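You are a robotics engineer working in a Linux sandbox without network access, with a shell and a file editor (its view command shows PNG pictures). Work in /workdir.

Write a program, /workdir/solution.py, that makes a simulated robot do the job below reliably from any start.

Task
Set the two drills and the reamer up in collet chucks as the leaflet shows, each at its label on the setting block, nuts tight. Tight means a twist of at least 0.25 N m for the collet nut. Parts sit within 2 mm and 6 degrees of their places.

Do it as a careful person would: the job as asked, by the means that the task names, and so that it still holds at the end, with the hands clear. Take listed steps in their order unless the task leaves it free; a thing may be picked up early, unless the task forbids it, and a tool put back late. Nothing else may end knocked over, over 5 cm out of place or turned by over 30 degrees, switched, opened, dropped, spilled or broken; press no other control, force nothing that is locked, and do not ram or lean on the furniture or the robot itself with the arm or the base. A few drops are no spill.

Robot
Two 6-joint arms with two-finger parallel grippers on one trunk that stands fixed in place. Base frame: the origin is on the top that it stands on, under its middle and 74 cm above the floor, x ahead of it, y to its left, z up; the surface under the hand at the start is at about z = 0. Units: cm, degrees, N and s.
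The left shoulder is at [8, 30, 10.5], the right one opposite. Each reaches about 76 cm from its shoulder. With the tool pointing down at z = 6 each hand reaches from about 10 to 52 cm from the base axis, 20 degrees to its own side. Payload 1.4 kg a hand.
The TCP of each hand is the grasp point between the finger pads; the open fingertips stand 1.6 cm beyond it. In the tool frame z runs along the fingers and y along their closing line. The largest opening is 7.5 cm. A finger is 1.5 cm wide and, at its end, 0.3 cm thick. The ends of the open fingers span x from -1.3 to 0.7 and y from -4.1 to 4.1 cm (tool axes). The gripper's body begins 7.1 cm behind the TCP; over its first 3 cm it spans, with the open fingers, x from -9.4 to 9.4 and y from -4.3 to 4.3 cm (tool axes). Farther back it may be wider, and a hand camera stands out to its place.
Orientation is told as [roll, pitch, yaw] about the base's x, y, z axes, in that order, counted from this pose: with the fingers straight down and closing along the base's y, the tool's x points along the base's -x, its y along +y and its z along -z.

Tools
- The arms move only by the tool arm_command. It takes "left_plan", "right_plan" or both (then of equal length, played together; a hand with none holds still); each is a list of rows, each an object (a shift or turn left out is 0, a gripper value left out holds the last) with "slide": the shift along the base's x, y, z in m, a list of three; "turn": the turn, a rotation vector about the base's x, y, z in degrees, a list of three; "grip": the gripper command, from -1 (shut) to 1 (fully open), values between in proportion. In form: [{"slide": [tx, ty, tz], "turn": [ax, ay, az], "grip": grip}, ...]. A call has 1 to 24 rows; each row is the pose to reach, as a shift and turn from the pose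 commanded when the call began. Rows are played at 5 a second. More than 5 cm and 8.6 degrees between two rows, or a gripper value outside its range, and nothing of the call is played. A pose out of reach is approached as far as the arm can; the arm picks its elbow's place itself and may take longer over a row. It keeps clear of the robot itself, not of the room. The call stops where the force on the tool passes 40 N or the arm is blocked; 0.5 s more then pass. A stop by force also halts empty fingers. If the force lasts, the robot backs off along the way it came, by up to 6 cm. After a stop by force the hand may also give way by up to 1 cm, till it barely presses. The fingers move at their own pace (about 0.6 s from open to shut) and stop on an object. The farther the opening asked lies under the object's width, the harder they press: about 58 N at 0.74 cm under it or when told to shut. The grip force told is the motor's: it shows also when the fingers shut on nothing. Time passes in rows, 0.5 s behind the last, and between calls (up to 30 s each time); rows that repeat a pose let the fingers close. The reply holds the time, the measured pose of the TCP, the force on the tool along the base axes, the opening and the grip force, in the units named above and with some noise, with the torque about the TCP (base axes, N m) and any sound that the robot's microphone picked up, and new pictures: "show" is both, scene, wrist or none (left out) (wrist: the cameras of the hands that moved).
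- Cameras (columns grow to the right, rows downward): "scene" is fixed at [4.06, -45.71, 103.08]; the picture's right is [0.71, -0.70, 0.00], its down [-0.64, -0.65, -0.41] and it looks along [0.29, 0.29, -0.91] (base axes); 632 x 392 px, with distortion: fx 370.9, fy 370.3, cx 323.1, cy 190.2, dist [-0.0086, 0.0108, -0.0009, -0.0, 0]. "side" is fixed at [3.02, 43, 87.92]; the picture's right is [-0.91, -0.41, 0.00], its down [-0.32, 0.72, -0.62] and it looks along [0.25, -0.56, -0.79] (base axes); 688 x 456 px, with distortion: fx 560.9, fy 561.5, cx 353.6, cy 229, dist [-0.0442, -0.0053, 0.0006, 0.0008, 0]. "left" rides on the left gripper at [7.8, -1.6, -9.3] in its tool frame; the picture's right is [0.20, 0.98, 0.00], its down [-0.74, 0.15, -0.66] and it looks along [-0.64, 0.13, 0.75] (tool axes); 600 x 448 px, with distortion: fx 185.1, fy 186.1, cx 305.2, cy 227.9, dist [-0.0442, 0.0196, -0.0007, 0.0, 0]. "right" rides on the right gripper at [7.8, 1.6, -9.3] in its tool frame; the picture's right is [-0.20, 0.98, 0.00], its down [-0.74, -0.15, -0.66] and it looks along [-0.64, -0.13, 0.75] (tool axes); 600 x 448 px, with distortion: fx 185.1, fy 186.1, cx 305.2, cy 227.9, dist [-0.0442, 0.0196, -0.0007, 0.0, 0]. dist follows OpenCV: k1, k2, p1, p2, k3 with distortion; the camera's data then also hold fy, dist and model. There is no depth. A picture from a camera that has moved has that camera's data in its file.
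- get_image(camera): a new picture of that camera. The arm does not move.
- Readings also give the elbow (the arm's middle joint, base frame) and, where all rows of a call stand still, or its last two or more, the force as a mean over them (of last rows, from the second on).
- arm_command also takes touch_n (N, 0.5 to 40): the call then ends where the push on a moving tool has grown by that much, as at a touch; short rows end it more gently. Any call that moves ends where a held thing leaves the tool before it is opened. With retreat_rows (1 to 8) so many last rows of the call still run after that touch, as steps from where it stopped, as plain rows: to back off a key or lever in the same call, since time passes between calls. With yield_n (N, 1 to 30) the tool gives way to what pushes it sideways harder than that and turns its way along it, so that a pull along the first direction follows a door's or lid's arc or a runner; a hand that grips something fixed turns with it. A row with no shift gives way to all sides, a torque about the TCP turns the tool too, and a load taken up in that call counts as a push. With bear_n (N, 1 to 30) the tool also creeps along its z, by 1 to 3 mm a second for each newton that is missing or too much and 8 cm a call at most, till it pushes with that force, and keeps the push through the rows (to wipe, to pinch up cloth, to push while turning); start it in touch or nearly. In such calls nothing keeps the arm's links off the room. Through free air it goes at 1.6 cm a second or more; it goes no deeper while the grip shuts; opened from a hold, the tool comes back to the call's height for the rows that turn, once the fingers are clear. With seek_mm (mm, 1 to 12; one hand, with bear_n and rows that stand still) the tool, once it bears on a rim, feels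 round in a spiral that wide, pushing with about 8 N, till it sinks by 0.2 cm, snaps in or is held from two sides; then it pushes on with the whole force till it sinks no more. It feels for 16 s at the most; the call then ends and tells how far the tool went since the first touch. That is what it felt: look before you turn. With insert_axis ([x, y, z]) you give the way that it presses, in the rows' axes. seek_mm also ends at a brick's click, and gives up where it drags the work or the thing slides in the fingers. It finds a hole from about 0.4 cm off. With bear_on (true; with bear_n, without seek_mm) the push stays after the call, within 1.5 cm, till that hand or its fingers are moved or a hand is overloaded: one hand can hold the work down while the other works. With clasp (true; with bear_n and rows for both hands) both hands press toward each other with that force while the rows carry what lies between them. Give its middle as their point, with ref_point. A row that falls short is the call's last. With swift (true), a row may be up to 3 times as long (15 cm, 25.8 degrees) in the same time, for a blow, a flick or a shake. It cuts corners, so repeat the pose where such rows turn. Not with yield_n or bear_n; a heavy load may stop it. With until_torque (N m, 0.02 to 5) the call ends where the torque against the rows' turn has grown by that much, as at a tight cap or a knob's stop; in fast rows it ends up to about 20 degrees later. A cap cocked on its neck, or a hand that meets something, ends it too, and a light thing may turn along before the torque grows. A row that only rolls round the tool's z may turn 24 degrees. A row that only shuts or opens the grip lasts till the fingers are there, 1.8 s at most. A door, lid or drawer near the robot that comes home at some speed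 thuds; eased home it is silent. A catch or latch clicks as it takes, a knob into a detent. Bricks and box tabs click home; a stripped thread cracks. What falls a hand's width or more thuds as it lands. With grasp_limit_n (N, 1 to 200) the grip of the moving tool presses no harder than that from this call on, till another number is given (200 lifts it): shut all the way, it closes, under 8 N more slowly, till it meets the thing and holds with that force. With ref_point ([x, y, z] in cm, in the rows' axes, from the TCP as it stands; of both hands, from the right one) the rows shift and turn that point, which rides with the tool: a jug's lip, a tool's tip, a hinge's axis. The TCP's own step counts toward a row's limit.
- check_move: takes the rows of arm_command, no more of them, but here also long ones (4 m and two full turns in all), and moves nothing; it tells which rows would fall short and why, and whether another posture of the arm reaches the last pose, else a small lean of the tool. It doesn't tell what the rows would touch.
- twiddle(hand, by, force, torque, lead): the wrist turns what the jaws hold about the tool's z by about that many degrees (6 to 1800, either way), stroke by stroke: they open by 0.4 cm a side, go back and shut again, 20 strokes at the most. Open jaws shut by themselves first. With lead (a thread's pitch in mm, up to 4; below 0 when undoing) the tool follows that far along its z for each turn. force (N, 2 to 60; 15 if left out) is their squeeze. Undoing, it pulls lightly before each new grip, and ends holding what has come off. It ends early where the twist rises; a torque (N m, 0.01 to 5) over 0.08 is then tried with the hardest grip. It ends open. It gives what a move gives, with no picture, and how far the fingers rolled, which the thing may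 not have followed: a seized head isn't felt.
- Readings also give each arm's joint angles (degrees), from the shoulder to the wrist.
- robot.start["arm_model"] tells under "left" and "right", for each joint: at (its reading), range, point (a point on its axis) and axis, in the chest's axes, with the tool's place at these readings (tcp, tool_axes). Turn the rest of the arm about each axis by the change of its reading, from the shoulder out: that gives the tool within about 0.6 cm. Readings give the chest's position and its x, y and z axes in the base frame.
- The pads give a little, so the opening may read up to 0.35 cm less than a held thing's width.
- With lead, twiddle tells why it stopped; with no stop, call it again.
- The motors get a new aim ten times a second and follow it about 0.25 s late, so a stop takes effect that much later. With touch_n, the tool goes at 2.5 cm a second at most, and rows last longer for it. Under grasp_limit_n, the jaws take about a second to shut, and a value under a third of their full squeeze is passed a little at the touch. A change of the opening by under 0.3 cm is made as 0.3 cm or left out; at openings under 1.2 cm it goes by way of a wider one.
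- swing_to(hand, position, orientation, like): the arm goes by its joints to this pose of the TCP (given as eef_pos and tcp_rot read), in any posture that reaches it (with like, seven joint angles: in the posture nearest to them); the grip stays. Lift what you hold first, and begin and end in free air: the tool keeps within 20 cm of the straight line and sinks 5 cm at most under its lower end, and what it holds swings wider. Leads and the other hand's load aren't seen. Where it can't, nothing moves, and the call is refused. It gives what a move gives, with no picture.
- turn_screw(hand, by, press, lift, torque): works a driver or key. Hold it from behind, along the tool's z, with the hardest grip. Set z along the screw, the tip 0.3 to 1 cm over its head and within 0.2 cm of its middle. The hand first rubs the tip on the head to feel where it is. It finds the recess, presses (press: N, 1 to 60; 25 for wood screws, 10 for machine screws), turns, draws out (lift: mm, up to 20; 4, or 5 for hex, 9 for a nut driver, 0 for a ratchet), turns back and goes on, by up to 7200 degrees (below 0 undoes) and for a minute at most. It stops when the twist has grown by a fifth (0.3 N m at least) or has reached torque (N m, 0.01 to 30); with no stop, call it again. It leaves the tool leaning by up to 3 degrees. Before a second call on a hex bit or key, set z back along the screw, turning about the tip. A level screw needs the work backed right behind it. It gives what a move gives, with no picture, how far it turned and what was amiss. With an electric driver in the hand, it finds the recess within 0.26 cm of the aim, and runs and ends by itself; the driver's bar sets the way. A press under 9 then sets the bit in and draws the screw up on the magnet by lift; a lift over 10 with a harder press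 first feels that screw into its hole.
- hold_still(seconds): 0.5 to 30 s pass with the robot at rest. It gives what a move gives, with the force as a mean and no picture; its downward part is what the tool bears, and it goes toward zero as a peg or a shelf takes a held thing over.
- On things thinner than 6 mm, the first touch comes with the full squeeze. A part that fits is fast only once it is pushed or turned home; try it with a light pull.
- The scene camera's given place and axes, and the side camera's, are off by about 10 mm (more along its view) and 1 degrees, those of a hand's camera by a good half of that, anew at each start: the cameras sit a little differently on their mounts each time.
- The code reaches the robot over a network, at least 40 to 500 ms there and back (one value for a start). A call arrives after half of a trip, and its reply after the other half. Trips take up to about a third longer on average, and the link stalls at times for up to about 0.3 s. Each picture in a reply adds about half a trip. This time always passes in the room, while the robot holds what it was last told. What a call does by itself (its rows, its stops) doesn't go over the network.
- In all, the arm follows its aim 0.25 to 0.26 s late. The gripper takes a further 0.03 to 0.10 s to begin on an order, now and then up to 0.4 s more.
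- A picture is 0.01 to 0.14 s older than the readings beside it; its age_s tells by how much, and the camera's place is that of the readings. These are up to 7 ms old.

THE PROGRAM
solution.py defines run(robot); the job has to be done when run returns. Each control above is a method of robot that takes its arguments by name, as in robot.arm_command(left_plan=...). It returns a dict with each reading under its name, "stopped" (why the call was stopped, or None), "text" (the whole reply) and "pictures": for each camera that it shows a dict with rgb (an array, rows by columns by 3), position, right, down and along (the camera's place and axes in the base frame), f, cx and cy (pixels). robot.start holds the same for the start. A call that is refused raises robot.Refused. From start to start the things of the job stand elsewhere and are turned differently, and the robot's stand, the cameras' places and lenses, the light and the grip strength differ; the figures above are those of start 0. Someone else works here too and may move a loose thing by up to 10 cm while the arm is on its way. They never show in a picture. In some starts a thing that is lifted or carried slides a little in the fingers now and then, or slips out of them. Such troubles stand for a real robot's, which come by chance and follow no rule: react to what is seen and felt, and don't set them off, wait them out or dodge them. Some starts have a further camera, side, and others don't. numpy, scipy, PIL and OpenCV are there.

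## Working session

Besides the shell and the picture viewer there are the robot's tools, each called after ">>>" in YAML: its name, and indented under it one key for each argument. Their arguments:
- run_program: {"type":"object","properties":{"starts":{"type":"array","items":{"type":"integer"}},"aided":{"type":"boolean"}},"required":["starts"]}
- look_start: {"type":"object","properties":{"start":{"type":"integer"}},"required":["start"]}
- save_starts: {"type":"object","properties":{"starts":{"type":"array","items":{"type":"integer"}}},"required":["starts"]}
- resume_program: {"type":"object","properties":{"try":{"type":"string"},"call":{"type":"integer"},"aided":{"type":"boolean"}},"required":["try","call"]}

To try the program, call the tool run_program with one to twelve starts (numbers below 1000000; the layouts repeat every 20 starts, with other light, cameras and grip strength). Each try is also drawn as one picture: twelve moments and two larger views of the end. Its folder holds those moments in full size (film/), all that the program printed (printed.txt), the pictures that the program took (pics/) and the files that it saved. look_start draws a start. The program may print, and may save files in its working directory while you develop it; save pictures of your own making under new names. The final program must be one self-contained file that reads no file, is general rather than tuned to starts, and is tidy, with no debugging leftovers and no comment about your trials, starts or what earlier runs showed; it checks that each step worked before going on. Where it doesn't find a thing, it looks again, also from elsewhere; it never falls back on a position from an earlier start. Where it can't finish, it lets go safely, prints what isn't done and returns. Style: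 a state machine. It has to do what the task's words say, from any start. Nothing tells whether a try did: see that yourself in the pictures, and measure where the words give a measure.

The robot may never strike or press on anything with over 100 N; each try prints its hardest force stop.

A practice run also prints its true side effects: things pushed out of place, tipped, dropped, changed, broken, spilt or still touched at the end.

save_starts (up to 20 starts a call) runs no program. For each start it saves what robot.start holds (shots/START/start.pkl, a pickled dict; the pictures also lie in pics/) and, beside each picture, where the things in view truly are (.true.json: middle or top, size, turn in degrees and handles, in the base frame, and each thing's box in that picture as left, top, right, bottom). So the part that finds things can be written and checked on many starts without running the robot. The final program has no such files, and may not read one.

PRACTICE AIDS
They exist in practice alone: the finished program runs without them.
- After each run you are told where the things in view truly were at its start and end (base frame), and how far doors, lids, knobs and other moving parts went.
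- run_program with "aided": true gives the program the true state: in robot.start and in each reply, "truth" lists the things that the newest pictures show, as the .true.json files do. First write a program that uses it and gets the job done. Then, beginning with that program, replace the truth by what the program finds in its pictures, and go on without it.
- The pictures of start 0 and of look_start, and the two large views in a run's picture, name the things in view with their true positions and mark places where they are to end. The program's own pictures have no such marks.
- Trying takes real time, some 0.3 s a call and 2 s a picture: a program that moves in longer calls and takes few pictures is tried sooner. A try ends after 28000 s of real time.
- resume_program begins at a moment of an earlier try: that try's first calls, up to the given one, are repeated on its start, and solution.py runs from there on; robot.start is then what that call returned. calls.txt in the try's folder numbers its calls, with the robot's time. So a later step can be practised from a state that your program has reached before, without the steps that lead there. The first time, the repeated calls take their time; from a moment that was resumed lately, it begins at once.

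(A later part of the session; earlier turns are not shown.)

```bash
cd /workdir; wc -l src/*; ls dev; cat dev/build.sh
```

```text
   240 src/10_geometry.py
   354 src/20_shapes.py
   212 src/30_vision.py
   160 src/40_belief.py
   204 src/45_search.py
   216 src/50_cell.py
   145 src/60_paths.py
   211 src/70_chart.py
   247 src/75_scout.py
   343 src/80_plans.py
   474 src/90_job.py
  2806 total
__pycache__
a1.py
a2.py
a3.py
a4.py
b1.py
ba.py
bf.py
brief.sh
build.sh
c1.py
c2.py
d1.py
d2.py
d3.py
d4.py
d5.py
d6.py
drops.py
e1.py
e10.py
e11.py
e12.py
e2.py
e3.py
e4.py
e5.py
e6.py
e7.py
e8.py
e9.py
f1.py
f2.py
f3.py
f4.py
g1.pkl
g1.py
harness.py
held.py
job.py
kin.py
lean.py
lean2.py
lib.py
loads.py
m1.py
mos.py
mv.py
nf.py
nv.py
own.py
p0.py
p1.py
p2.py
p3.py
p4.py
p5.py
p5.sh
p6.py
q1.py
q2.py
q3.py
q4.py
q5.py
q6.py
q7.py
q8.py
q9.py
rec.py
replay.py
rp.py
s1.py
s2.py
s3.py
s4.py
s5.py
s6.py
s7.py
s8.py
s9.py
slides.py
sp.py
strip.py
strips.pkl
sub.py
sum.sh
t1.py
t2.pkl
t2.py
t3.pkl
t3.py
t4.py
t5.py
t6.pkl
t6.py
t7.py
tr.py
v1.py
v2.py
v3.py
v4.py
v5.py
v6.py
vis0.py
worlds.pkl
x.py
#!/bin/bash
# build.sh job.py ['python line' ...] -> solution.py with recorder ; build.sh final -> clean
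cd /workdir
if [ "$1" = final ]; then cat src/*.py > solution.py; else cat src/*.py dev/rec.py dev/$1 > solution.py; shift; for l in "$@"; do echo "$l" >> solution.py; done; fi
python3 -m py_compile solution.py
```

```bash
cd /workdir; cat src/00* src/10_geometry.py src/20_shapes.py 2>/dev/null
```

```text
import itertools
from contextlib import contextmanager, suppress
from dataclasses import dataclass, replace
from enum import Enum
from functools import cache, partial

import cv2
import numpy as np
from scipy.optimize import linear_sum_assignment
from scipy.spatial import ConvexHull, cKDTree

# ---------------------------------------------------------------- geometry (cm)

X, Y, Z = np.eye(3)
DEG = np.pi / 180
DOWN = np.diag([-1.0, 1.0, -1.0])


def vec(*values):
    return np.array(values, float)


def norm(v):
    return float(np.linalg.norm(v))


def unit(v):
    return v / max(norm(v), 1e-12)


def cross(a, b):
    return vec(a[1] * b[2] - a[2] * b[1], a[2] * b[0] - a[0] * b[2], a[0] * b[1] - a[1] * b[0])


def skew(v):
    return np.array([[0, -v[2], v[1]], [v[2], 0, -v[0]], [-v[1], v[0], 0]])


def rotation(vector):
    return cv2.Rodrigues(np.array(vector, float))[0]


def rotation_vector(R):
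    sine = vec(R[2, 1] - R[1, 2], R[0, 2] - R[2, 0], R[1, 0] - R[0, 1]) / 2
    cosine = (np.trace(R) - 1) / 2
    if cosine < -0.99:
        return cv2.Rodrigues(np.array(R))[0].ravel()
    return unit(sine) * np.arctan2(norm(sine), cosine)


def about(axis, degrees):
    return rotation(axis * degrees * DEG)


def turning(a, b):
    """The least rotation that takes direction a to direction b."""
    normal = cross(a, b)
    return rotation(unit(normal) * np.arctan2(norm(normal), a @ b))


def angle(a, b):
    return np.arctan2(norm(cross(a, b)), a @ b) / DEG


def bearing(v):
    return np.arctan2(v[1], v[0]) / DEG


def wrap(degrees, period=360):
    return (degrees + period / 2) % period - period / 2


def apart(places, place):
    return np.linalg.norm((places - place)[..., :2], axis=-1)


def off_line(points, a, b):
    """The least distance from some points to the stretch from a to b."""
    shares = np.clip((points - a) @ (b - a) / ((b - a) @ (b - a)), 0, 1)
    return np.linalg.norm(points - a - np.outer(shares, b - a), axis=1).min()


class Pose:
    """A rigid placement: rotation R and position p."""
    __slots__ = ('p', 'R')

    def __init__(self, p=(0, 0, 0), R=None):
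        self.p = np.array(p, float)
        self.R = np.eye(3) if R is None else R

    def __matmul__(self, other):
        if isinstance(other, Pose):
            return Pose(self.p + self.R @ other.p, self.R @ other.R)
        return np.asarray(other, float) @ self.R.T + self.p

    @property
    def inverse(self):
        return Pose(-self.p @ self.R, self.R.T)

    @property
    def axis(self):
        return self.R[:, 2]

    def local(self, points):
        return (points - self.p) @ self.R

    def shifted(self, shift):
        return Pose(self.p + shift, self.R)

    def turned(self, R, centre):
        return Pose(centre + R @ (self.p - centre), R @ self.R)

    def nudged(self, twist):
        """Moved by a small shift and turn, both given in its own axes."""
        return Pose(self.p + self.R @ twist[:3], self.R @ rotation(twist[3:]))

    def toward(self, other, share):
        turn = rotation_vector(other.R @ self.R.T)
        return Pose(self.p + (other.p - self.p) * share, rotation(turn * share) @ self.R)

    def gap(self, other):
        """Distance and angle to another pose."""
        return norm(other.p - self.p), norm(rotation_vector(other.R @ self.R.T)) / DEG

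    def twists(self):
        """Matrix taking a twist in its own axes to a twist about the origin."""
        matrix = np.zeros((6, 6))
        matrix[:3, :3] = matrix[3:, 3:] = self.R
        matrix[:3, 3:] = skew(self.p) @ self.R
        return matrix


class Solid:
    """The convex hull of some corners."""

    def __init__(self, corners):
        self.corners = np.array(corners, float)
        self.planes = np.unique(ConvexHull(self.corners).equations.round(4), axis=0)

    @classmethod
    def box(cls, xs, ys, zs):
        return cls(list(itertools.product(xs, ys, zs)))

    @classmethod
    def cone(cls, r0, z0, r1, z1, sides=16):
        turns = np.arange(sides) * 2 * np.pi / sides
        return cls([(r * np.cos(a), r * np.sin(a), z) for r, z in ((r0, z0), (r1, z1)) for a in turns])

    def distance(self, points):
        return (points @ self.planes[:, :3].T + self.planes[:, 3]).max(-1)

    def entry(self, eye, points, grow):
        """At what share of the way from the eye to each point the solid begins; 1 where it is missed."""
        near = self.planes[:, :3] @ eye + self.planes[:, 3] - grow
        far = points @ self.planes[:, :3].T + self.planes[:, 3] - grow
        share = near / np.where(near == far, 1e-9, near - far)
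        enter = np.where((near > 0) & (far <= 0), share, 0).max(1)
        leave = np.where((near <= 0) & (far > 0), share, 1).min(1)
        return np.where(~((near > 0) & (far > 0)).any(1) & (enter < leave), enter, 1)

    def hides(self, eye, points, grow):
        return self.entry(eye, points, grow) < 1

    def tops(self, points):
        """Its height over each of some points on the bench; zero beside it or where it hangs high."""
        level, slope = points @ self.planes[:, :3].T + self.planes[:, 3], self.planes[:, 2]
        heights = -level / np.where(np.abs(slope) < 1e-3, 1e-3, slope)
        top, bottom = heights[:, slope > -1e-3].min(1), heights[:, slope <= -1e-3].max(1)
        return np.where((top > bottom) & (bottom < 10), top, 0)

    def cloud(self, spacing):
        """Points spread over its surface."""
        points = [self.corners]
        for a, b, c in self.corners[ConvexHull(self.corners).simplices]:
            n = int(max(norm(b - a), norm(c - a), norm(c - b)) / spacing * 2) + 1
            points.append([a + (b - a) * i / n + (c - a) * j / n
                           for i in range(n + 1) for j in range(n + 1 - i)])
        points = np.vstack(points)
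        return points[np.unique(np.round(points / spacing), axis=0, return_index=True)[1]]


# ---------------------------------------------------------------- the arms' build

SIDES = {'left': 1.0, 'right': -1.0}
UPPER_ARM, FOREARM, WRIST_DROP, WRIST_MOTOR = 26.4, vec(24.5, 0, 6.0), 7.4, 7.5
WRIST_TO_TCP = vec(4.4, 0, 16.63)
JOINT_MIN = vec(-148, -88, 2, -88, 2, -118)
JOINT_MAX = vec(173, 118, 175, 88, 178, 118)


def foot(side):
    return vec(6, 30 * side, 0)


def chain(side, q):
    """The tool's pose at these joint angles, and each joint's place and axis."""
    R = about(Z, -side * q[0])
    shoulder = foot(side) + R @ vec(2, 0, 10.5)
    hinge = R[:, 1]
    R = R @ about(Y, q[1])
    elbow = shoulder + R[:, 2] * UPPER_ARM
    R = R @ about(Y, q[2] - 90)
    knuckle = elbow + R @ FOREARM
    R = R @ about(Y, q[3] - 90)
    wrist, lean = knuckle - R[:, 2] * WRIST_DROP, side * R[:, 0]
    motor = wrist + R[:, 0] * WRIST_MOTOR
    R = R @ about(X, side * (q[4] - 90)) @ about(Z, side * q[5]) @ DOWN
    places = np.array([foot(side), shoulder, elbow, knuckle, motor, wrist])
    axes = np.array([-side * Z, hinge, hinge, hinge, lean, -side * R[:, 2]])
    return Pose(wrist + R @ WRIST_TO_TCP, R), places, axes


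def joints_for(side, tool):
    """The joint angles for a tool pose, or None beyond the arm's length."""
    wrist = tool.p - tool.R @ WRIST_TO_TCP - foot(side)
    swing = bearing(wrist)
    M = about(Z, -swing) @ tool.R @ DOWN
    pitch = np.arctan2(M[0, 2], M[2, 2])
    out = np.hypot(wrist[0], wrist[1]) - 2 + WRIST_DROP * np.sin(pitch)
    up = wrist[2] - 10.5 + WRIST_DROP * np.cos(pitch)
    fore = norm(FOREARM)
    cosine = (out * out + up * up - UPPER_ARM ** 2 - fore ** 2) / (2 * UPPER_ARM * fore)
    if abs(cosine) > 1:
        return None
    bend = np.arccos(cosine)
    shoulder = np.arctan2(out, up) - np.arctan2(fore * np.sin(bend), UPPER_ARM + fore * cosine)
    elbow = bend + np.arctan2(FOREARM[2], FOREARM[0])
    lean = -np.arcsin(np.clip(M[1, 2], -1, 1))
    roll = np.arctan2(M[1, 0], M[1, 1])
    return vec(-side * swing * DEG, shoulder, elbow, pitch + np.pi - shoulder - elbow,
               np.pi / 2 + side * lean, side * roll) / DEG


def slack(q):
    """Degrees left before a joint's stop, a stretched elbow or a folded wrist."""
    if q is None:
        return -180.0
    return min((q - JOINT_MIN).min(), (JOINT_MAX - q).min(), (q[2] - 25) / 2, 72 - abs(q[4] - 90))


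# ---------------------------------------------------------------- what things look like
# An outline is a list of rows: a point, the direction of the edge there (the inside lies
# to its left), and how the colour changes outward (zeros: in any way).
# A skin is a list of rows: a point, the way it faces, and the tint expected there.

ANY = (0, 0, 0)
BRIGHTENS = (0.58, 0.58, 0.58)
DARKENS = (-0.58, -0.58, -0.58)
CLEAR, SOLID, SHINY, LIGHT, DARK, RED, BLUE, YELLOW = range(8)
FADES = {RED: (-0.5, 0.6, 0.6), BLUE: (0.8, 0.5, -0.3), YELLOW: (-0.45, -0.1, 0.89)}


def line(a, b, count, change=ANY, trim=0.08):
    a, b = np.array(a, float), np.array(b, float)
    shares = np.linspace(trim, 1 - trim, count)[:, None]
    return np.hstack([a + (b - a) * shares, np.tile(np.r_[unit(b - a), change], (count, 1))])


def ring(radius, z, count, change=ANY, centre=(0, 0), span=(0, 360)):
    a = (span[0] + (span[1] - span[0]) * (np.arange(count) + 0.5) / count) * DEG
    return np.c_[centre[0] + radius * np.cos(a), centre[1] + radius * np.sin(a), z + 0 * a,
                 -np.sin(a), np.cos(a), 0 * a, np.tile(change, (count, 1))]


def polygon(corners, spacing, change=ANY, trim=0.08):
    corners = np.array(corners, float)
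    return np.vstack([line(a, b, int(norm(b - a) / spacing) + 2, change, trim)
                      for a, b in zip(corners, np.roll(corners, -1, 0))])


def rectangle(xs, ys, z, spacing, change=ANY, trim=0.08):
    corners = [(xs[0], ys[0], z), (xs[1], ys[0], z), (xs[1], ys[1], z), (xs[0], ys[1], z)]
    return polygon(corners, spacing, change, trim)


def flanks(eye, r0, z0, r1, z1, count, change=ANY):
    """The two sides of a cone's silhouette."""
    cosine = (r0 + (r1 - r0) / (z1 - z0) * (eye[2] - z0)) / max(np.hypot(eye[0], eye[1]), 1e-6)
    if abs(cosine) > 0.95:
        return np.zeros((0, 9))
    sides = []
    for sign in (1, -1):
        a = np.arctan2(eye[1], eye[0]) + sign * np.arccos(cosine)
        ends = [(r * np.cos(a), r * np.sin(a), z) for r, z in ((r0, z0), (r1, z1))]
        sides.append(line(*ends[::sign], count, change, 0.12))
    return np.vstack(sides)


def face(rows, tint, facing=Z):
    """Skin at the points of an outline, all facing one way."""
    return np.c_[rows[:, :3], np.tile(np.r_[facing, tint], (len(rows), 1))]


def wall(rows, tint, rise=0):
    """Skin at the points of a level outline, facing outward and so many degrees upward."""
    facing = np.cross(rows[:, 3:6], Z) * np.cos(rise * DEG) + Z * np.sin(rise * DEG)
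    return np.c_[rows[:, :3], facing, np.full(len(rows), tint)]


def sphere(count):
    z, a = np.linspace(-1, 1, count), np.arange(count) * 2.39996
    return np.c_[np.sqrt(1 - z * z) * np.cos(a), np.sqrt(1 - z * z) * np.sin(a), z]


SIGHT_LINES = sphere(160)


class Shape:
    """Solids, skin, fixed edges, round flanks, rims, bands and patterned places; z is the axis, from the foot up."""

    def __init__(self, solids, skin=(), edges=(), cones=(), rims=(), bands=(), marks=(), round=False):
        self.solids, self.cones, self.marks, self.round = solids, cones, marks, round
        self.skin = np.vstack([np.zeros((0, 7)), *skin])
        self.edges, self.rims, self.bands = (np.vstack([np.zeros((0, 9)), *rows]) for rows in (edges, rims, bands))
        self.corners = np.vstack([solid.corners for solid in solids])
        self.centre = (self.corners.min(0) + self.corners.max(0)) / 2
        self.reach = np.linalg.norm(self.corners - self.centre, axis=1).max()
        self.height = self.corners[:, 2].max()
        self.cloud = np.vstack([solid.cloud(np.interp(self.reach, (20, 25, 130), (0.6, 1.5, 2.5))) for solid in solids])
        self.shown = np.array([self.showing(way) for way in SIGHT_LINES], np.float32)

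    def showing(self, way):
        """How much each point of the skin counts when seen from one direction."""
        points, halo = self.skin[:, :3], self.skin[:, 6] == CLEAR
        ends = points - way * 50 * halo[:, None] + way * 0.45 * ~halo[:, None]
        covered = np.any([np.where(halo, solid.hides(way * 900, ends, 0.15), solid.hides(way * 900, ends, -0.1))
                          for solid in self.solids], 0)
        return ~covered * np.where(halo, 1, np.maximum(self.skin[:, 3:6] @ way, 0))

    def outline(self, eye):
        """Bands count where the side faces the eye; rims where either the side or the end does, but not both."""
        def fronting(rows):
            return (np.cross(rows[:, 3:6], Z) * (eye - rows[:, :3])).sum(1) / norm(eye)

        end_seen = (eye[2] - self.rims[:, 2]) * (self.rims[:, 2] - self.height / 2) > 0
        rims = self.rims[(fronting(self.rims) > 0) != end_seen]
        rims[eye[2] < rims[:, 2], 3:6] *= -1
        bands = self.bands[fronting(self.bands) > 0.1]
        return np.vstack([self.edges, rims, bands, *(flanks(eye, *cone) for cone in self.cones)])


SOCKET_PITCH, BLOCK_TOP = 8.5, 4.8
COLOURS = (RED, BLUE, YELLOW)
SHANK, CHUCK_LENGTH, COLLET_LENGTH, TOOL_LENGTH, NUT_HEIGHT = 4.0, 9.0, 3.5, 10.5, 2.5


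class BlockShape(Shape):
    RAILS, RAIL_TOP = ((-2.92, -2.22), (2.22, 2.92)), 5.6

    def __init__(self):
        xs, ys, z = (-13, 13), (-4.95, 3.35), BLOCK_TOP
        solids = [Solid.box(xs, ys, (0, z)), Solid.box((-16.2, 16.2), (-2.6, 1.6), (0, 1.2))]
        solids += [Solid.box((-12.8, 12.8), rail, (z, self.RAIL_TOP)) for rail in self.RAILS]
        skin = [face(line((-12, y, self.RAIL_TOP), (12, y, self.RAIL_TOP), 5), DARK) for y in (-2.55, 2.55)]
        skin += [face(line((-12, 0, z), (12, 0, z), 6, trim=0), LIGHT), wall(rectangle((-14, 14), (-6, 4.4), z, 5), CLEAR, 45)]
        edges = [rectangle(xs, ys, z, 1.0)]
        for k, colour in enumerate(COLOURS):
            x, y = (k - 1) * SOCKET_PITCH - 3.02, -3.94
            skin.append(face(ring(0.3, z, 8, centre=(x, y)), colour))
            edges.append(ring(1.02, z, 14, centre=((k - 1) * SOCKET_PITCH, 0)))
            edges.append(rectangle((x - 0.75, x + 0.75), (y - 0.82, y + 0.82), z, 0.6, FADES[colour], 0.2))
        bolts = [Solid.box((x - 1, x + 1), (-1.5, 0.5), (1.1, 1.2)) for x in (-14.6, 14.6)]
        super().__init__(solids, skin, edges, marks=[*solids[2:], *bolts, Solid.box(xs, (-4.95, -2.9), (z - 0.1, z))])

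    def outline(self, eye):
        rails = []
        for front, back in self.RAILS:
            low = BLOCK_TOP if eye[1] < front else self.RAIL_TOP
            high = BLOCK_TOP if eye[1] > back else self.RAIL_TOP
            rails += [line((-12.8, front, low), (12.8, front, low), 22, BRIGHTENS, 0.03),
                      line((12.8, back, high), (-12.8, back, high), 22, BRIGHTENS, 0.03)]
        return np.vstack([self.edges] + rails)


class ChuckShape(Shape):
    FLANGE_TOP = 5.5

    def __init__(self):
        half = np.arcsin(2.1 / 2.5) / DEG
        x, top = 2.5 * np.cos(half * DEG), self.FLANGE_TOP
        arcs = ((-half, half), (180 - half, 180 + half))
        self.flange = np.array([about(Z, a) @ X * 2.5 for arc in arcs for a in np.linspace(*arc, 7)])
        solids = [Solid.cone(0.9, 0, 0.9, SHANK), Solid([*self.flange + Z * SHANK, *self.flange + Z * top]),
                  Solid.cone(1.6, top, 1.56, CHUCK_LENGTH)]
        skin = [wall(ring(1.5, 6.6, 10), SOLID), wall(ring(1.5, 8.3, 14), LIGHT), wall(ring(2.05, 4.8, 20), DARK),
                face(ring(1.95, 5.4, 14), DARK), face(ring(1.7, SHANK, 10), DARK, -Z), face(ring(1.35, 9, 8), SOLID),
                wall(ring(0.7, 0.7, 8), SHINY), wall(ring(0.7, 2.2, 8), SHINY)]
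        skin += [wall(ring(*where, 10), CLEAR, rise) for *where, rise in
                 ((1.6, 2.4, 0), (1.0, -0.6, -60), (3.0, 3.9, 0), (3.0, 5.7, 0), (2.2, 7.7, 0), (1.8, 9.6, 45))]
        rims = [ring(2.5, z, 11, BRIGHTENS, span=arc) for z in (SHANK, top) for arc in arcs] + [ring(0.87, 0, 14)]
        rims += [line((s * x, s * 2.1, z), (-s * x, s * 2.1, z), 5, BRIGHTENS) for z in (SHANK, top) for s in (1, -1)]
        edges = [ring(1.53, CHUCK_LENGTH, 22), ring(1.24, CHUCK_LENGTH, 22, BRIGHTENS), ring(1.58, top, 16)]
        super().__init__(solids, skin, edges, [(1.6, top, 1.58, CHUCK_LENGTH, 8), (0.9, 0, 0.9, SHANK, 6)], rims)

    def outline(self, eye):
        """The flange's sides lie at the corners that stand out farthest."""
        sights, sides = self.flange - eye * (1, 1, 0), []
        aside = np.cross(eye, sights)[:, 2] / np.linalg.norm(sights, axis=1)
        for corner, sign in ((aside.argmax(), 1), (aside.argmin(), -1)) if np.hypot(*eye[:2]) > 4 else ():
            ends = self.flange[corner] + np.outer((SHANK, self.FLANGE_TOP), Z)
            sides.append(line(*ends[::sign], 5, BRIGHTENS, 0.15))
        return np.vstack([super().outline(eye), *sides])


def collet_shape(bore, colour):
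    solids = [Solid.cone(0.87, 0, 1.23, 2.5),
              Solid([*Solid.cone(1.23, 2.5, 1.26, 3.2).corners, *Solid.cone(1.26, 3.2, 1.12, COLLET_LENGTH).corners])]
    skin = [wall(ring((bore + 1.25) / 2, 3.45, 16), colour, 70), wall(ring(1.22, 2.85, 8), colour),
            wall(ring(0.85, 1.2, 10), SHINY), face(ring((bore + 0.95) / 2, 0, 12), LIGHT, -Z),
            wall(ring(1.6, 1.5, 10), CLEAR), wall(ring(1.6, 3.8, 12), CLEAR, 45)]
    fades = np.array(FADES[colour])
    edges = [ring(bore + 0.17, COLLET_LENGTH, 14, -fades), ring(1.12, COLLET_LENGTH, 22, fades),
             ring(0.87, 0, 18), ring(bore + 0.02, 0, 12, DARKENS)]
    bands = [ring(1.26, 3.2, 22, -fades), ring(1.23, 2.48, 22, fades)]
    return Shape(solids, skin, edges, [(0.87, 0, 1.21, 2.4, 4)], bands=bands, round=True)


def tool_shape(radius, tint):
    skin = [wall(ring(radius / 2, z, 6), tint) for z in np.arange(0.5, TOOL_LENGTH)]
    skin += [wall(ring(radius + 0.6, z, 8), CLEAR) for z in (1, 3, 5, 7, 9)]
    skin += [wall(ring(0.2, z, 3), CLEAR, rise) for z, rise in ((-0.6, -90), (TOOL_LENGTH + 0.6, 90))]
    return Shape([Solid.cone(radius, 0, radius, TOOL_LENGTH - 0.2, 8)], skin, (),
                 [(radius, 0, radius, 5.5, 12), (radius, 5.5, radius, 10, 8)],
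                 [ring(radius, 0, 12), ring(radius * 0.9, TOOL_LENGTH - 0.2, 12)], round=True)


def nut_shape():
    skin = [face(ring(1.5, 2.4, 14), DARK), face(ring(0.9, 2.4, 6), DARK), wall(ring(1.9, 1.2, 14), DARK),
            wall(ring(2.5, 2.7, 14), CLEAR, 45), wall(ring(2.5, -0.2, 14), CLEAR, -45), wall(ring(2.6, 1.2, 14), CLEAR)]
    skin.append(face(ring(1.8, 0, 14), DARK, -Z))
    edges = [ring(0.84, NUT_HEIGHT, 14), ring(1.6, 0, 26, DARKENS)]
    body = Solid([*Solid.cone(2.03, 0, 2.03, 2.35).corners, *Solid.cone(2.03, 2.35, 1.85, NUT_HEIGHT).corners[16:]])
    return Shape([body], skin, edges,
                 [(2.02, 0, 2.02, 2.35, 5, BRIGHTENS)], [ring(2.02, 0, 30, BRIGHTENS), ring(2.02, 2.35, 30)], round=True)


def box_halo(xs, ys, top):
    xs, ys = np.add(xs, (-0.8, 0.8)), np.add(ys, (-0.8, 0.8))
    return np.vstack([wall(rectangle(xs, ys, top + 0.5, 3), CLEAR, 45), wall(rectangle(xs, ys, -0.3, 3), CLEAR, -45)])


CHUCK_HOLES = [vec(x, 0, 0.6) for x in (-7.74, 0, 7.74)]
COLLET_HOLES = [vec(x, -3, 0.45) for x in (-6.2, 0, 6.2)]
TOOL_HOLES = [vec(x, 3, 0.4) for x in (-6.2, 0, 6.2)]


def chuck_stand_shape():
    xs, ys, top = (-11, 11), (-3.5, 3.5), 4.6
    skin = [face(rectangle((-10.2, 10.2), (-2.7, 2.7), top, 2), LIGHT), box_halo(xs, ys, top),
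            wall(rectangle(xs, ys, 1, 4), SOLID)]
    edges = [rectangle(xs, ys, top, 1.0), rectangle(xs, ys, 0, 1.5)]
    edges += [ring(1.06, top, 12, BRIGHTENS, hole) for hole in CHUCK_HOLES]
    return Shape([Solid.box(xs, ys, (0, top))], skin, edges)


def tool_stand_shape():
    xs, high, low = (-9.5, 9.5), 3.4, 1.53
    skin = [face(rectangle((-8.7, 8.7), (0.8, 4.7), high, 2.5), LIGHT), face(rectangle((-8.7, 8.7), (-4.8, -1.2), low, 2.5), LIGHT),
            box_halo(xs, (-5.5, 5.5), 2.5)]
    edges = [rectangle(xs, (0, 5.5), high, 1.2), rectangle(xs, (-5.5, 0), low, 1.2)]
    edges += [ring(1.08, low, 12, BRIGHTENS, hole) for hole in COLLET_HOLES]
    return Shape([Solid.box(xs, (0, 5.5), (0, high)), Solid.box(xs, (-5.5, 5.5), (0, low))], skin, edges)


def leaflet_shape():
    sheet = np.array([(-21, -9.65, 0), (21, -9.65, 0), (21, 3.6, 26.5), (-21, 3.6, 26.5)])
    inner = sheet.mean(0) + (sheet - sheet.mean(0)) * 0.92
    skin = [face(polygon(inner, 4), LIGHT, unit(vec(0, -2, 1))), wall(line((-21, -11, 0), (21, -11, 0), 14), CLEAR, -45)]
    skin += [wall(line((x, -9 if x > 0 else -5, 1), (x, -5 if x > 0 else -9, 1), 4), CLEAR) for x in (-22.3, 22.3)]
    corners = np.array([*sheet, (-21, 9.65, 0), (21, 9.65, 0)])
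    return Shape([Solid(corners)], skin, [polygon(sheet, 1.5)], marks=[Solid(corners * 1.07)])


def robot_stand_shape():
    solids = [Solid.cone(5, 0, 4.6, 12), Solid([*Solid.cone(3.5, 10, 3.5, 11).corners, *Solid.cone(3.5, 69, 3.5, 70).corners - 20 * X])]
    for side in SIDES.values():
        solids += [Solid(Solid.box((-4, 4), (-10.2, 10.2), (0, 1)).corners + foot(side)),
                   Solid(Solid.cone(4.6, 0, 4.6, 8).corners + foot(side))]
    return Shape(solids)


ROBOT_STAND, WALL = robot_stand_shape(), Shape([Solid.box((-130, 130), (0, 0.5), (0, 50))])
BLOCK, CHUCK, NUT = BlockShape(), ChuckShape(), nut_shape()
CHUCK_STAND, TOOL_STAND, LEAFLET = chuck_stand_shape(), tool_stand_shape(), leaflet_shape()
TOOL_RADII = (0.6, 0.4, 0.5)
COLLETS = [collet_shape(radius, colour) for radius, colour in zip(TOOL_RADII, COLOURS)]
TOOLS = [tool_shape(radius, tint) for radius, tint in zip(TOOL_RADII, (YELLOW, DARK, LIGHT))]


@dataclass(frozen=True)
class Hold:
    """How the pads take a part."""
    height: float      # where on its axis
    depth: float       # how far beyond the TCP that is
    width: float       # the opening there
    roll: float = 0.0  # a right angle for closing along the axis
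    play: float = 2.1  # how much wider the fingers come

    @property
    def opening(self):
        return self.width + self.play

    def fits(self, width):
        return abs(width - self.width) < 0.2 + 0.08 * self.width

    def grasp(self, azimuth, pitch):
        """The tool's pose in the part's frame, leaning from its axis toward the azimuth."""
        R = about(Z, azimuth) @ about(Y, -pitch) @ about(Z, self.roll) @ DOWN
        return Pose(Z * self.height - R[:, 2] * self.depth, R)


@dataclass(eq=False)
class Kind:
    """A kind of part: how it is held, and how it sits in a chuck."""
    name: str
    shape: Shape
    holds: tuple       # the first is the one for setting it in
    seat: float        # the height of its foot above the chuck's foot
    entry: float       # how far above its seat it meets what it goes into
    least: float       # the likeness from which a picture from afar is taken to show it
    sure: float        # the rating from which close pictures are


NUT_HOLD = Hold(1.5, 0.8, 4.05)
CHUCK_HOLDS = Hold(7.6, 0.35, 3.18), Hold(4.75, 0.2, 4.6), Hold(2.2, 0.3, 1.75)
COLLET_HOLDS = Hold(3.1, 0.8, 2.45), Hold(2.3, 0.8, 2.42), Hold(COLLET_LENGTH / 2, 0.8, COLLET_LENGTH, 90)
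CHUCK_KIND = Kind('chuck', CHUCK, CHUCK_HOLDS, 0.0, SHANK, 0.5, 0.76)
NUT_KIND = Kind('nut', NUT, (NUT_HOLD, Hold(NUT_HEIGHT / 2, 1.5, NUT_HEIGHT, 90)), 8.56, 7.6, 0.55, 0.72)
COLLET_KINDS = [Kind(size + ' collet', shape, COLLET_HOLDS, 6.65, 2.35, 0.38, 0.54)
                for size, shape in zip(('large', 'small', 'medium'), COLLETS)]
TOOL_KINDS = [Kind(name, shape, tuple(Hold(height, 0.0, 2 * radius - 0.12) for height in (6.8, 4.0, 9.3, 1.2)),
                   5.65, 4.5, 0.3, 0.92)
              for name, shape, radius in zip(('spot drill', 'twist drill', 'reamer'), TOOLS, TOOL_RADII)]
STEPS = ([CHUCK_KIND] * 3, COLLET_KINDS, TOOL_KINDS, [NUT_KIND] * 3)


class HandShape:
    """The gripper in the tool frame; the left one mirrors the right."""
    # Finger (-1 or 1), the ends of a silhouette edge, points on it, least opening that shows it.
    EDGES = ((-1, (0.77, -2.0, -4.64), (0.77, -0.68, -1.47), 10, 0),
             (-1, (0.75, -0.54, -0.72), (0.76, -0.21, 1.08), 5, 0),
             (-1, (0.63, -2.29, -6.51), (0.65, -2.27, -5.1), 5, 0),
             (-1, (-1.15, -0.01, 0.71), (-4.85, -0.23, -3.4), 10, 3),
             (-1, (0.61, -0.07, 1.42), (0.5, -0.05, 1.48), 2, 3),
             (1, (0.74, 0.19, 1.08), (0.73, 0.52, -0.73), 5, 0),
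             (1, (0.75, 0.67, -1.48), (0.77, 2.39, -5.66), 12, 0),
             (1, (-6.05, 0.22, -4.68), (-1.1, -0.1, 0.71), 10, 6),
             (1, (0.6, -0.05, 1.42), (0.7, 0.1, 1.35), 2, 3),
             (1, (0.0, 2.29, -6.27), (-3.0, 2.32, -6.25), 6, 6))
    TIP = Solid([(0.75, 0, 1.55), (0.75, 0.2, 1.55), (-0.4, 0, 1.55), (-0.4, 0.2, 1.55),
                 (0.75, 0, -1.1), (0.75, 0.6, -1.1), (-2.8, 0, -1.1), (-2.8, 0.6, -1.1)])
    ROOT = Solid([(0.75, 0, -1.1), (0.75, 0.6, -1.1), (-2.8, 0, -1.1), (-2.8, 0.6, -1.1),
                  (0.75, 2.4, -5.3), (-6.6, 2.4, -5.3), (-6.6, 0, -5.3),
                  (0.75, 0, -7.2), (0.75, 2.4, -7.2), (-8, 0, -7.2), (-8, 2.4, -7.2)])
    BODY = (Solid.box((-9.5, 0.8), (-4.4, 4.4), (-10.2, -6.3)), Solid.box((-7.5, -1.3), (-3.1, 3.1), (-20, -10)))

    BALLS = np.array([(0, 0, -2), (-4, 0, -7), (6, 0, -9.3)])

    def __init__(self, side):
        self.mirror = vec(1, -side, 1)
        self.camera = Solid([*Solid.box((5.9, 9.8), (-0.3, 3.5), (-11.6, -7.5)).corners * self.mirror,
                             *Solid.box((0, 1), (-1, 1), (-13, -9)).corners])
        self.width = 7.5
        self.solids = ()

    def outline(self, eye):
        rows = []
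        for finger, a, b, count, least in self.EDGES:
            if self.width >= least:
                ends = (np.array([b, a]) + finger * self.width / 2 * Y) * self.mirror
                rows.append(line(*ends[::int(self.mirror[1])], count, BRIGHTENS, 0))
        return np.vstack(rows)

    def extremes(self, width):
        """The corners of the fingertips, and those of all the rest."""
        tips, roots = (np.vstack([(solid.corners + width / 2 * Y) * (1, sign, 1) for sign in (1, -1)])
                       for solid in (self.TIP, self.ROOT))
        return tips, np.vstack([roots, self.camera.corners, *(solid.corners for solid in self.BODY)])

    def gaps(self, points, width):
        """How far points given in the tool frame are from the gripper."""
        folded = np.c_[points[:, 0], np.abs(points[:, 1]) - width / 2, points[:, 2]]
        return np.min([solid.distance(folded) for solid in (self.TIP, self.ROOT)] +
                      [solid.distance(points) for solid in (*self.BODY, self.camera)], 0)

    def hides(self, eye, points, grow):
        hidden = np.any([solid.hides(eye, points, grow) for solid in self.BODY], 0)
        for finger in (1, -1):
            flip, shift = vec(1, finger, 1), self.width / 2 * Y
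            for solid in (self.TIP, self.ROOT):
                hidden |= solid.hides(eye * flip - shift, points * flip - shift, grow)
        return hidden
```

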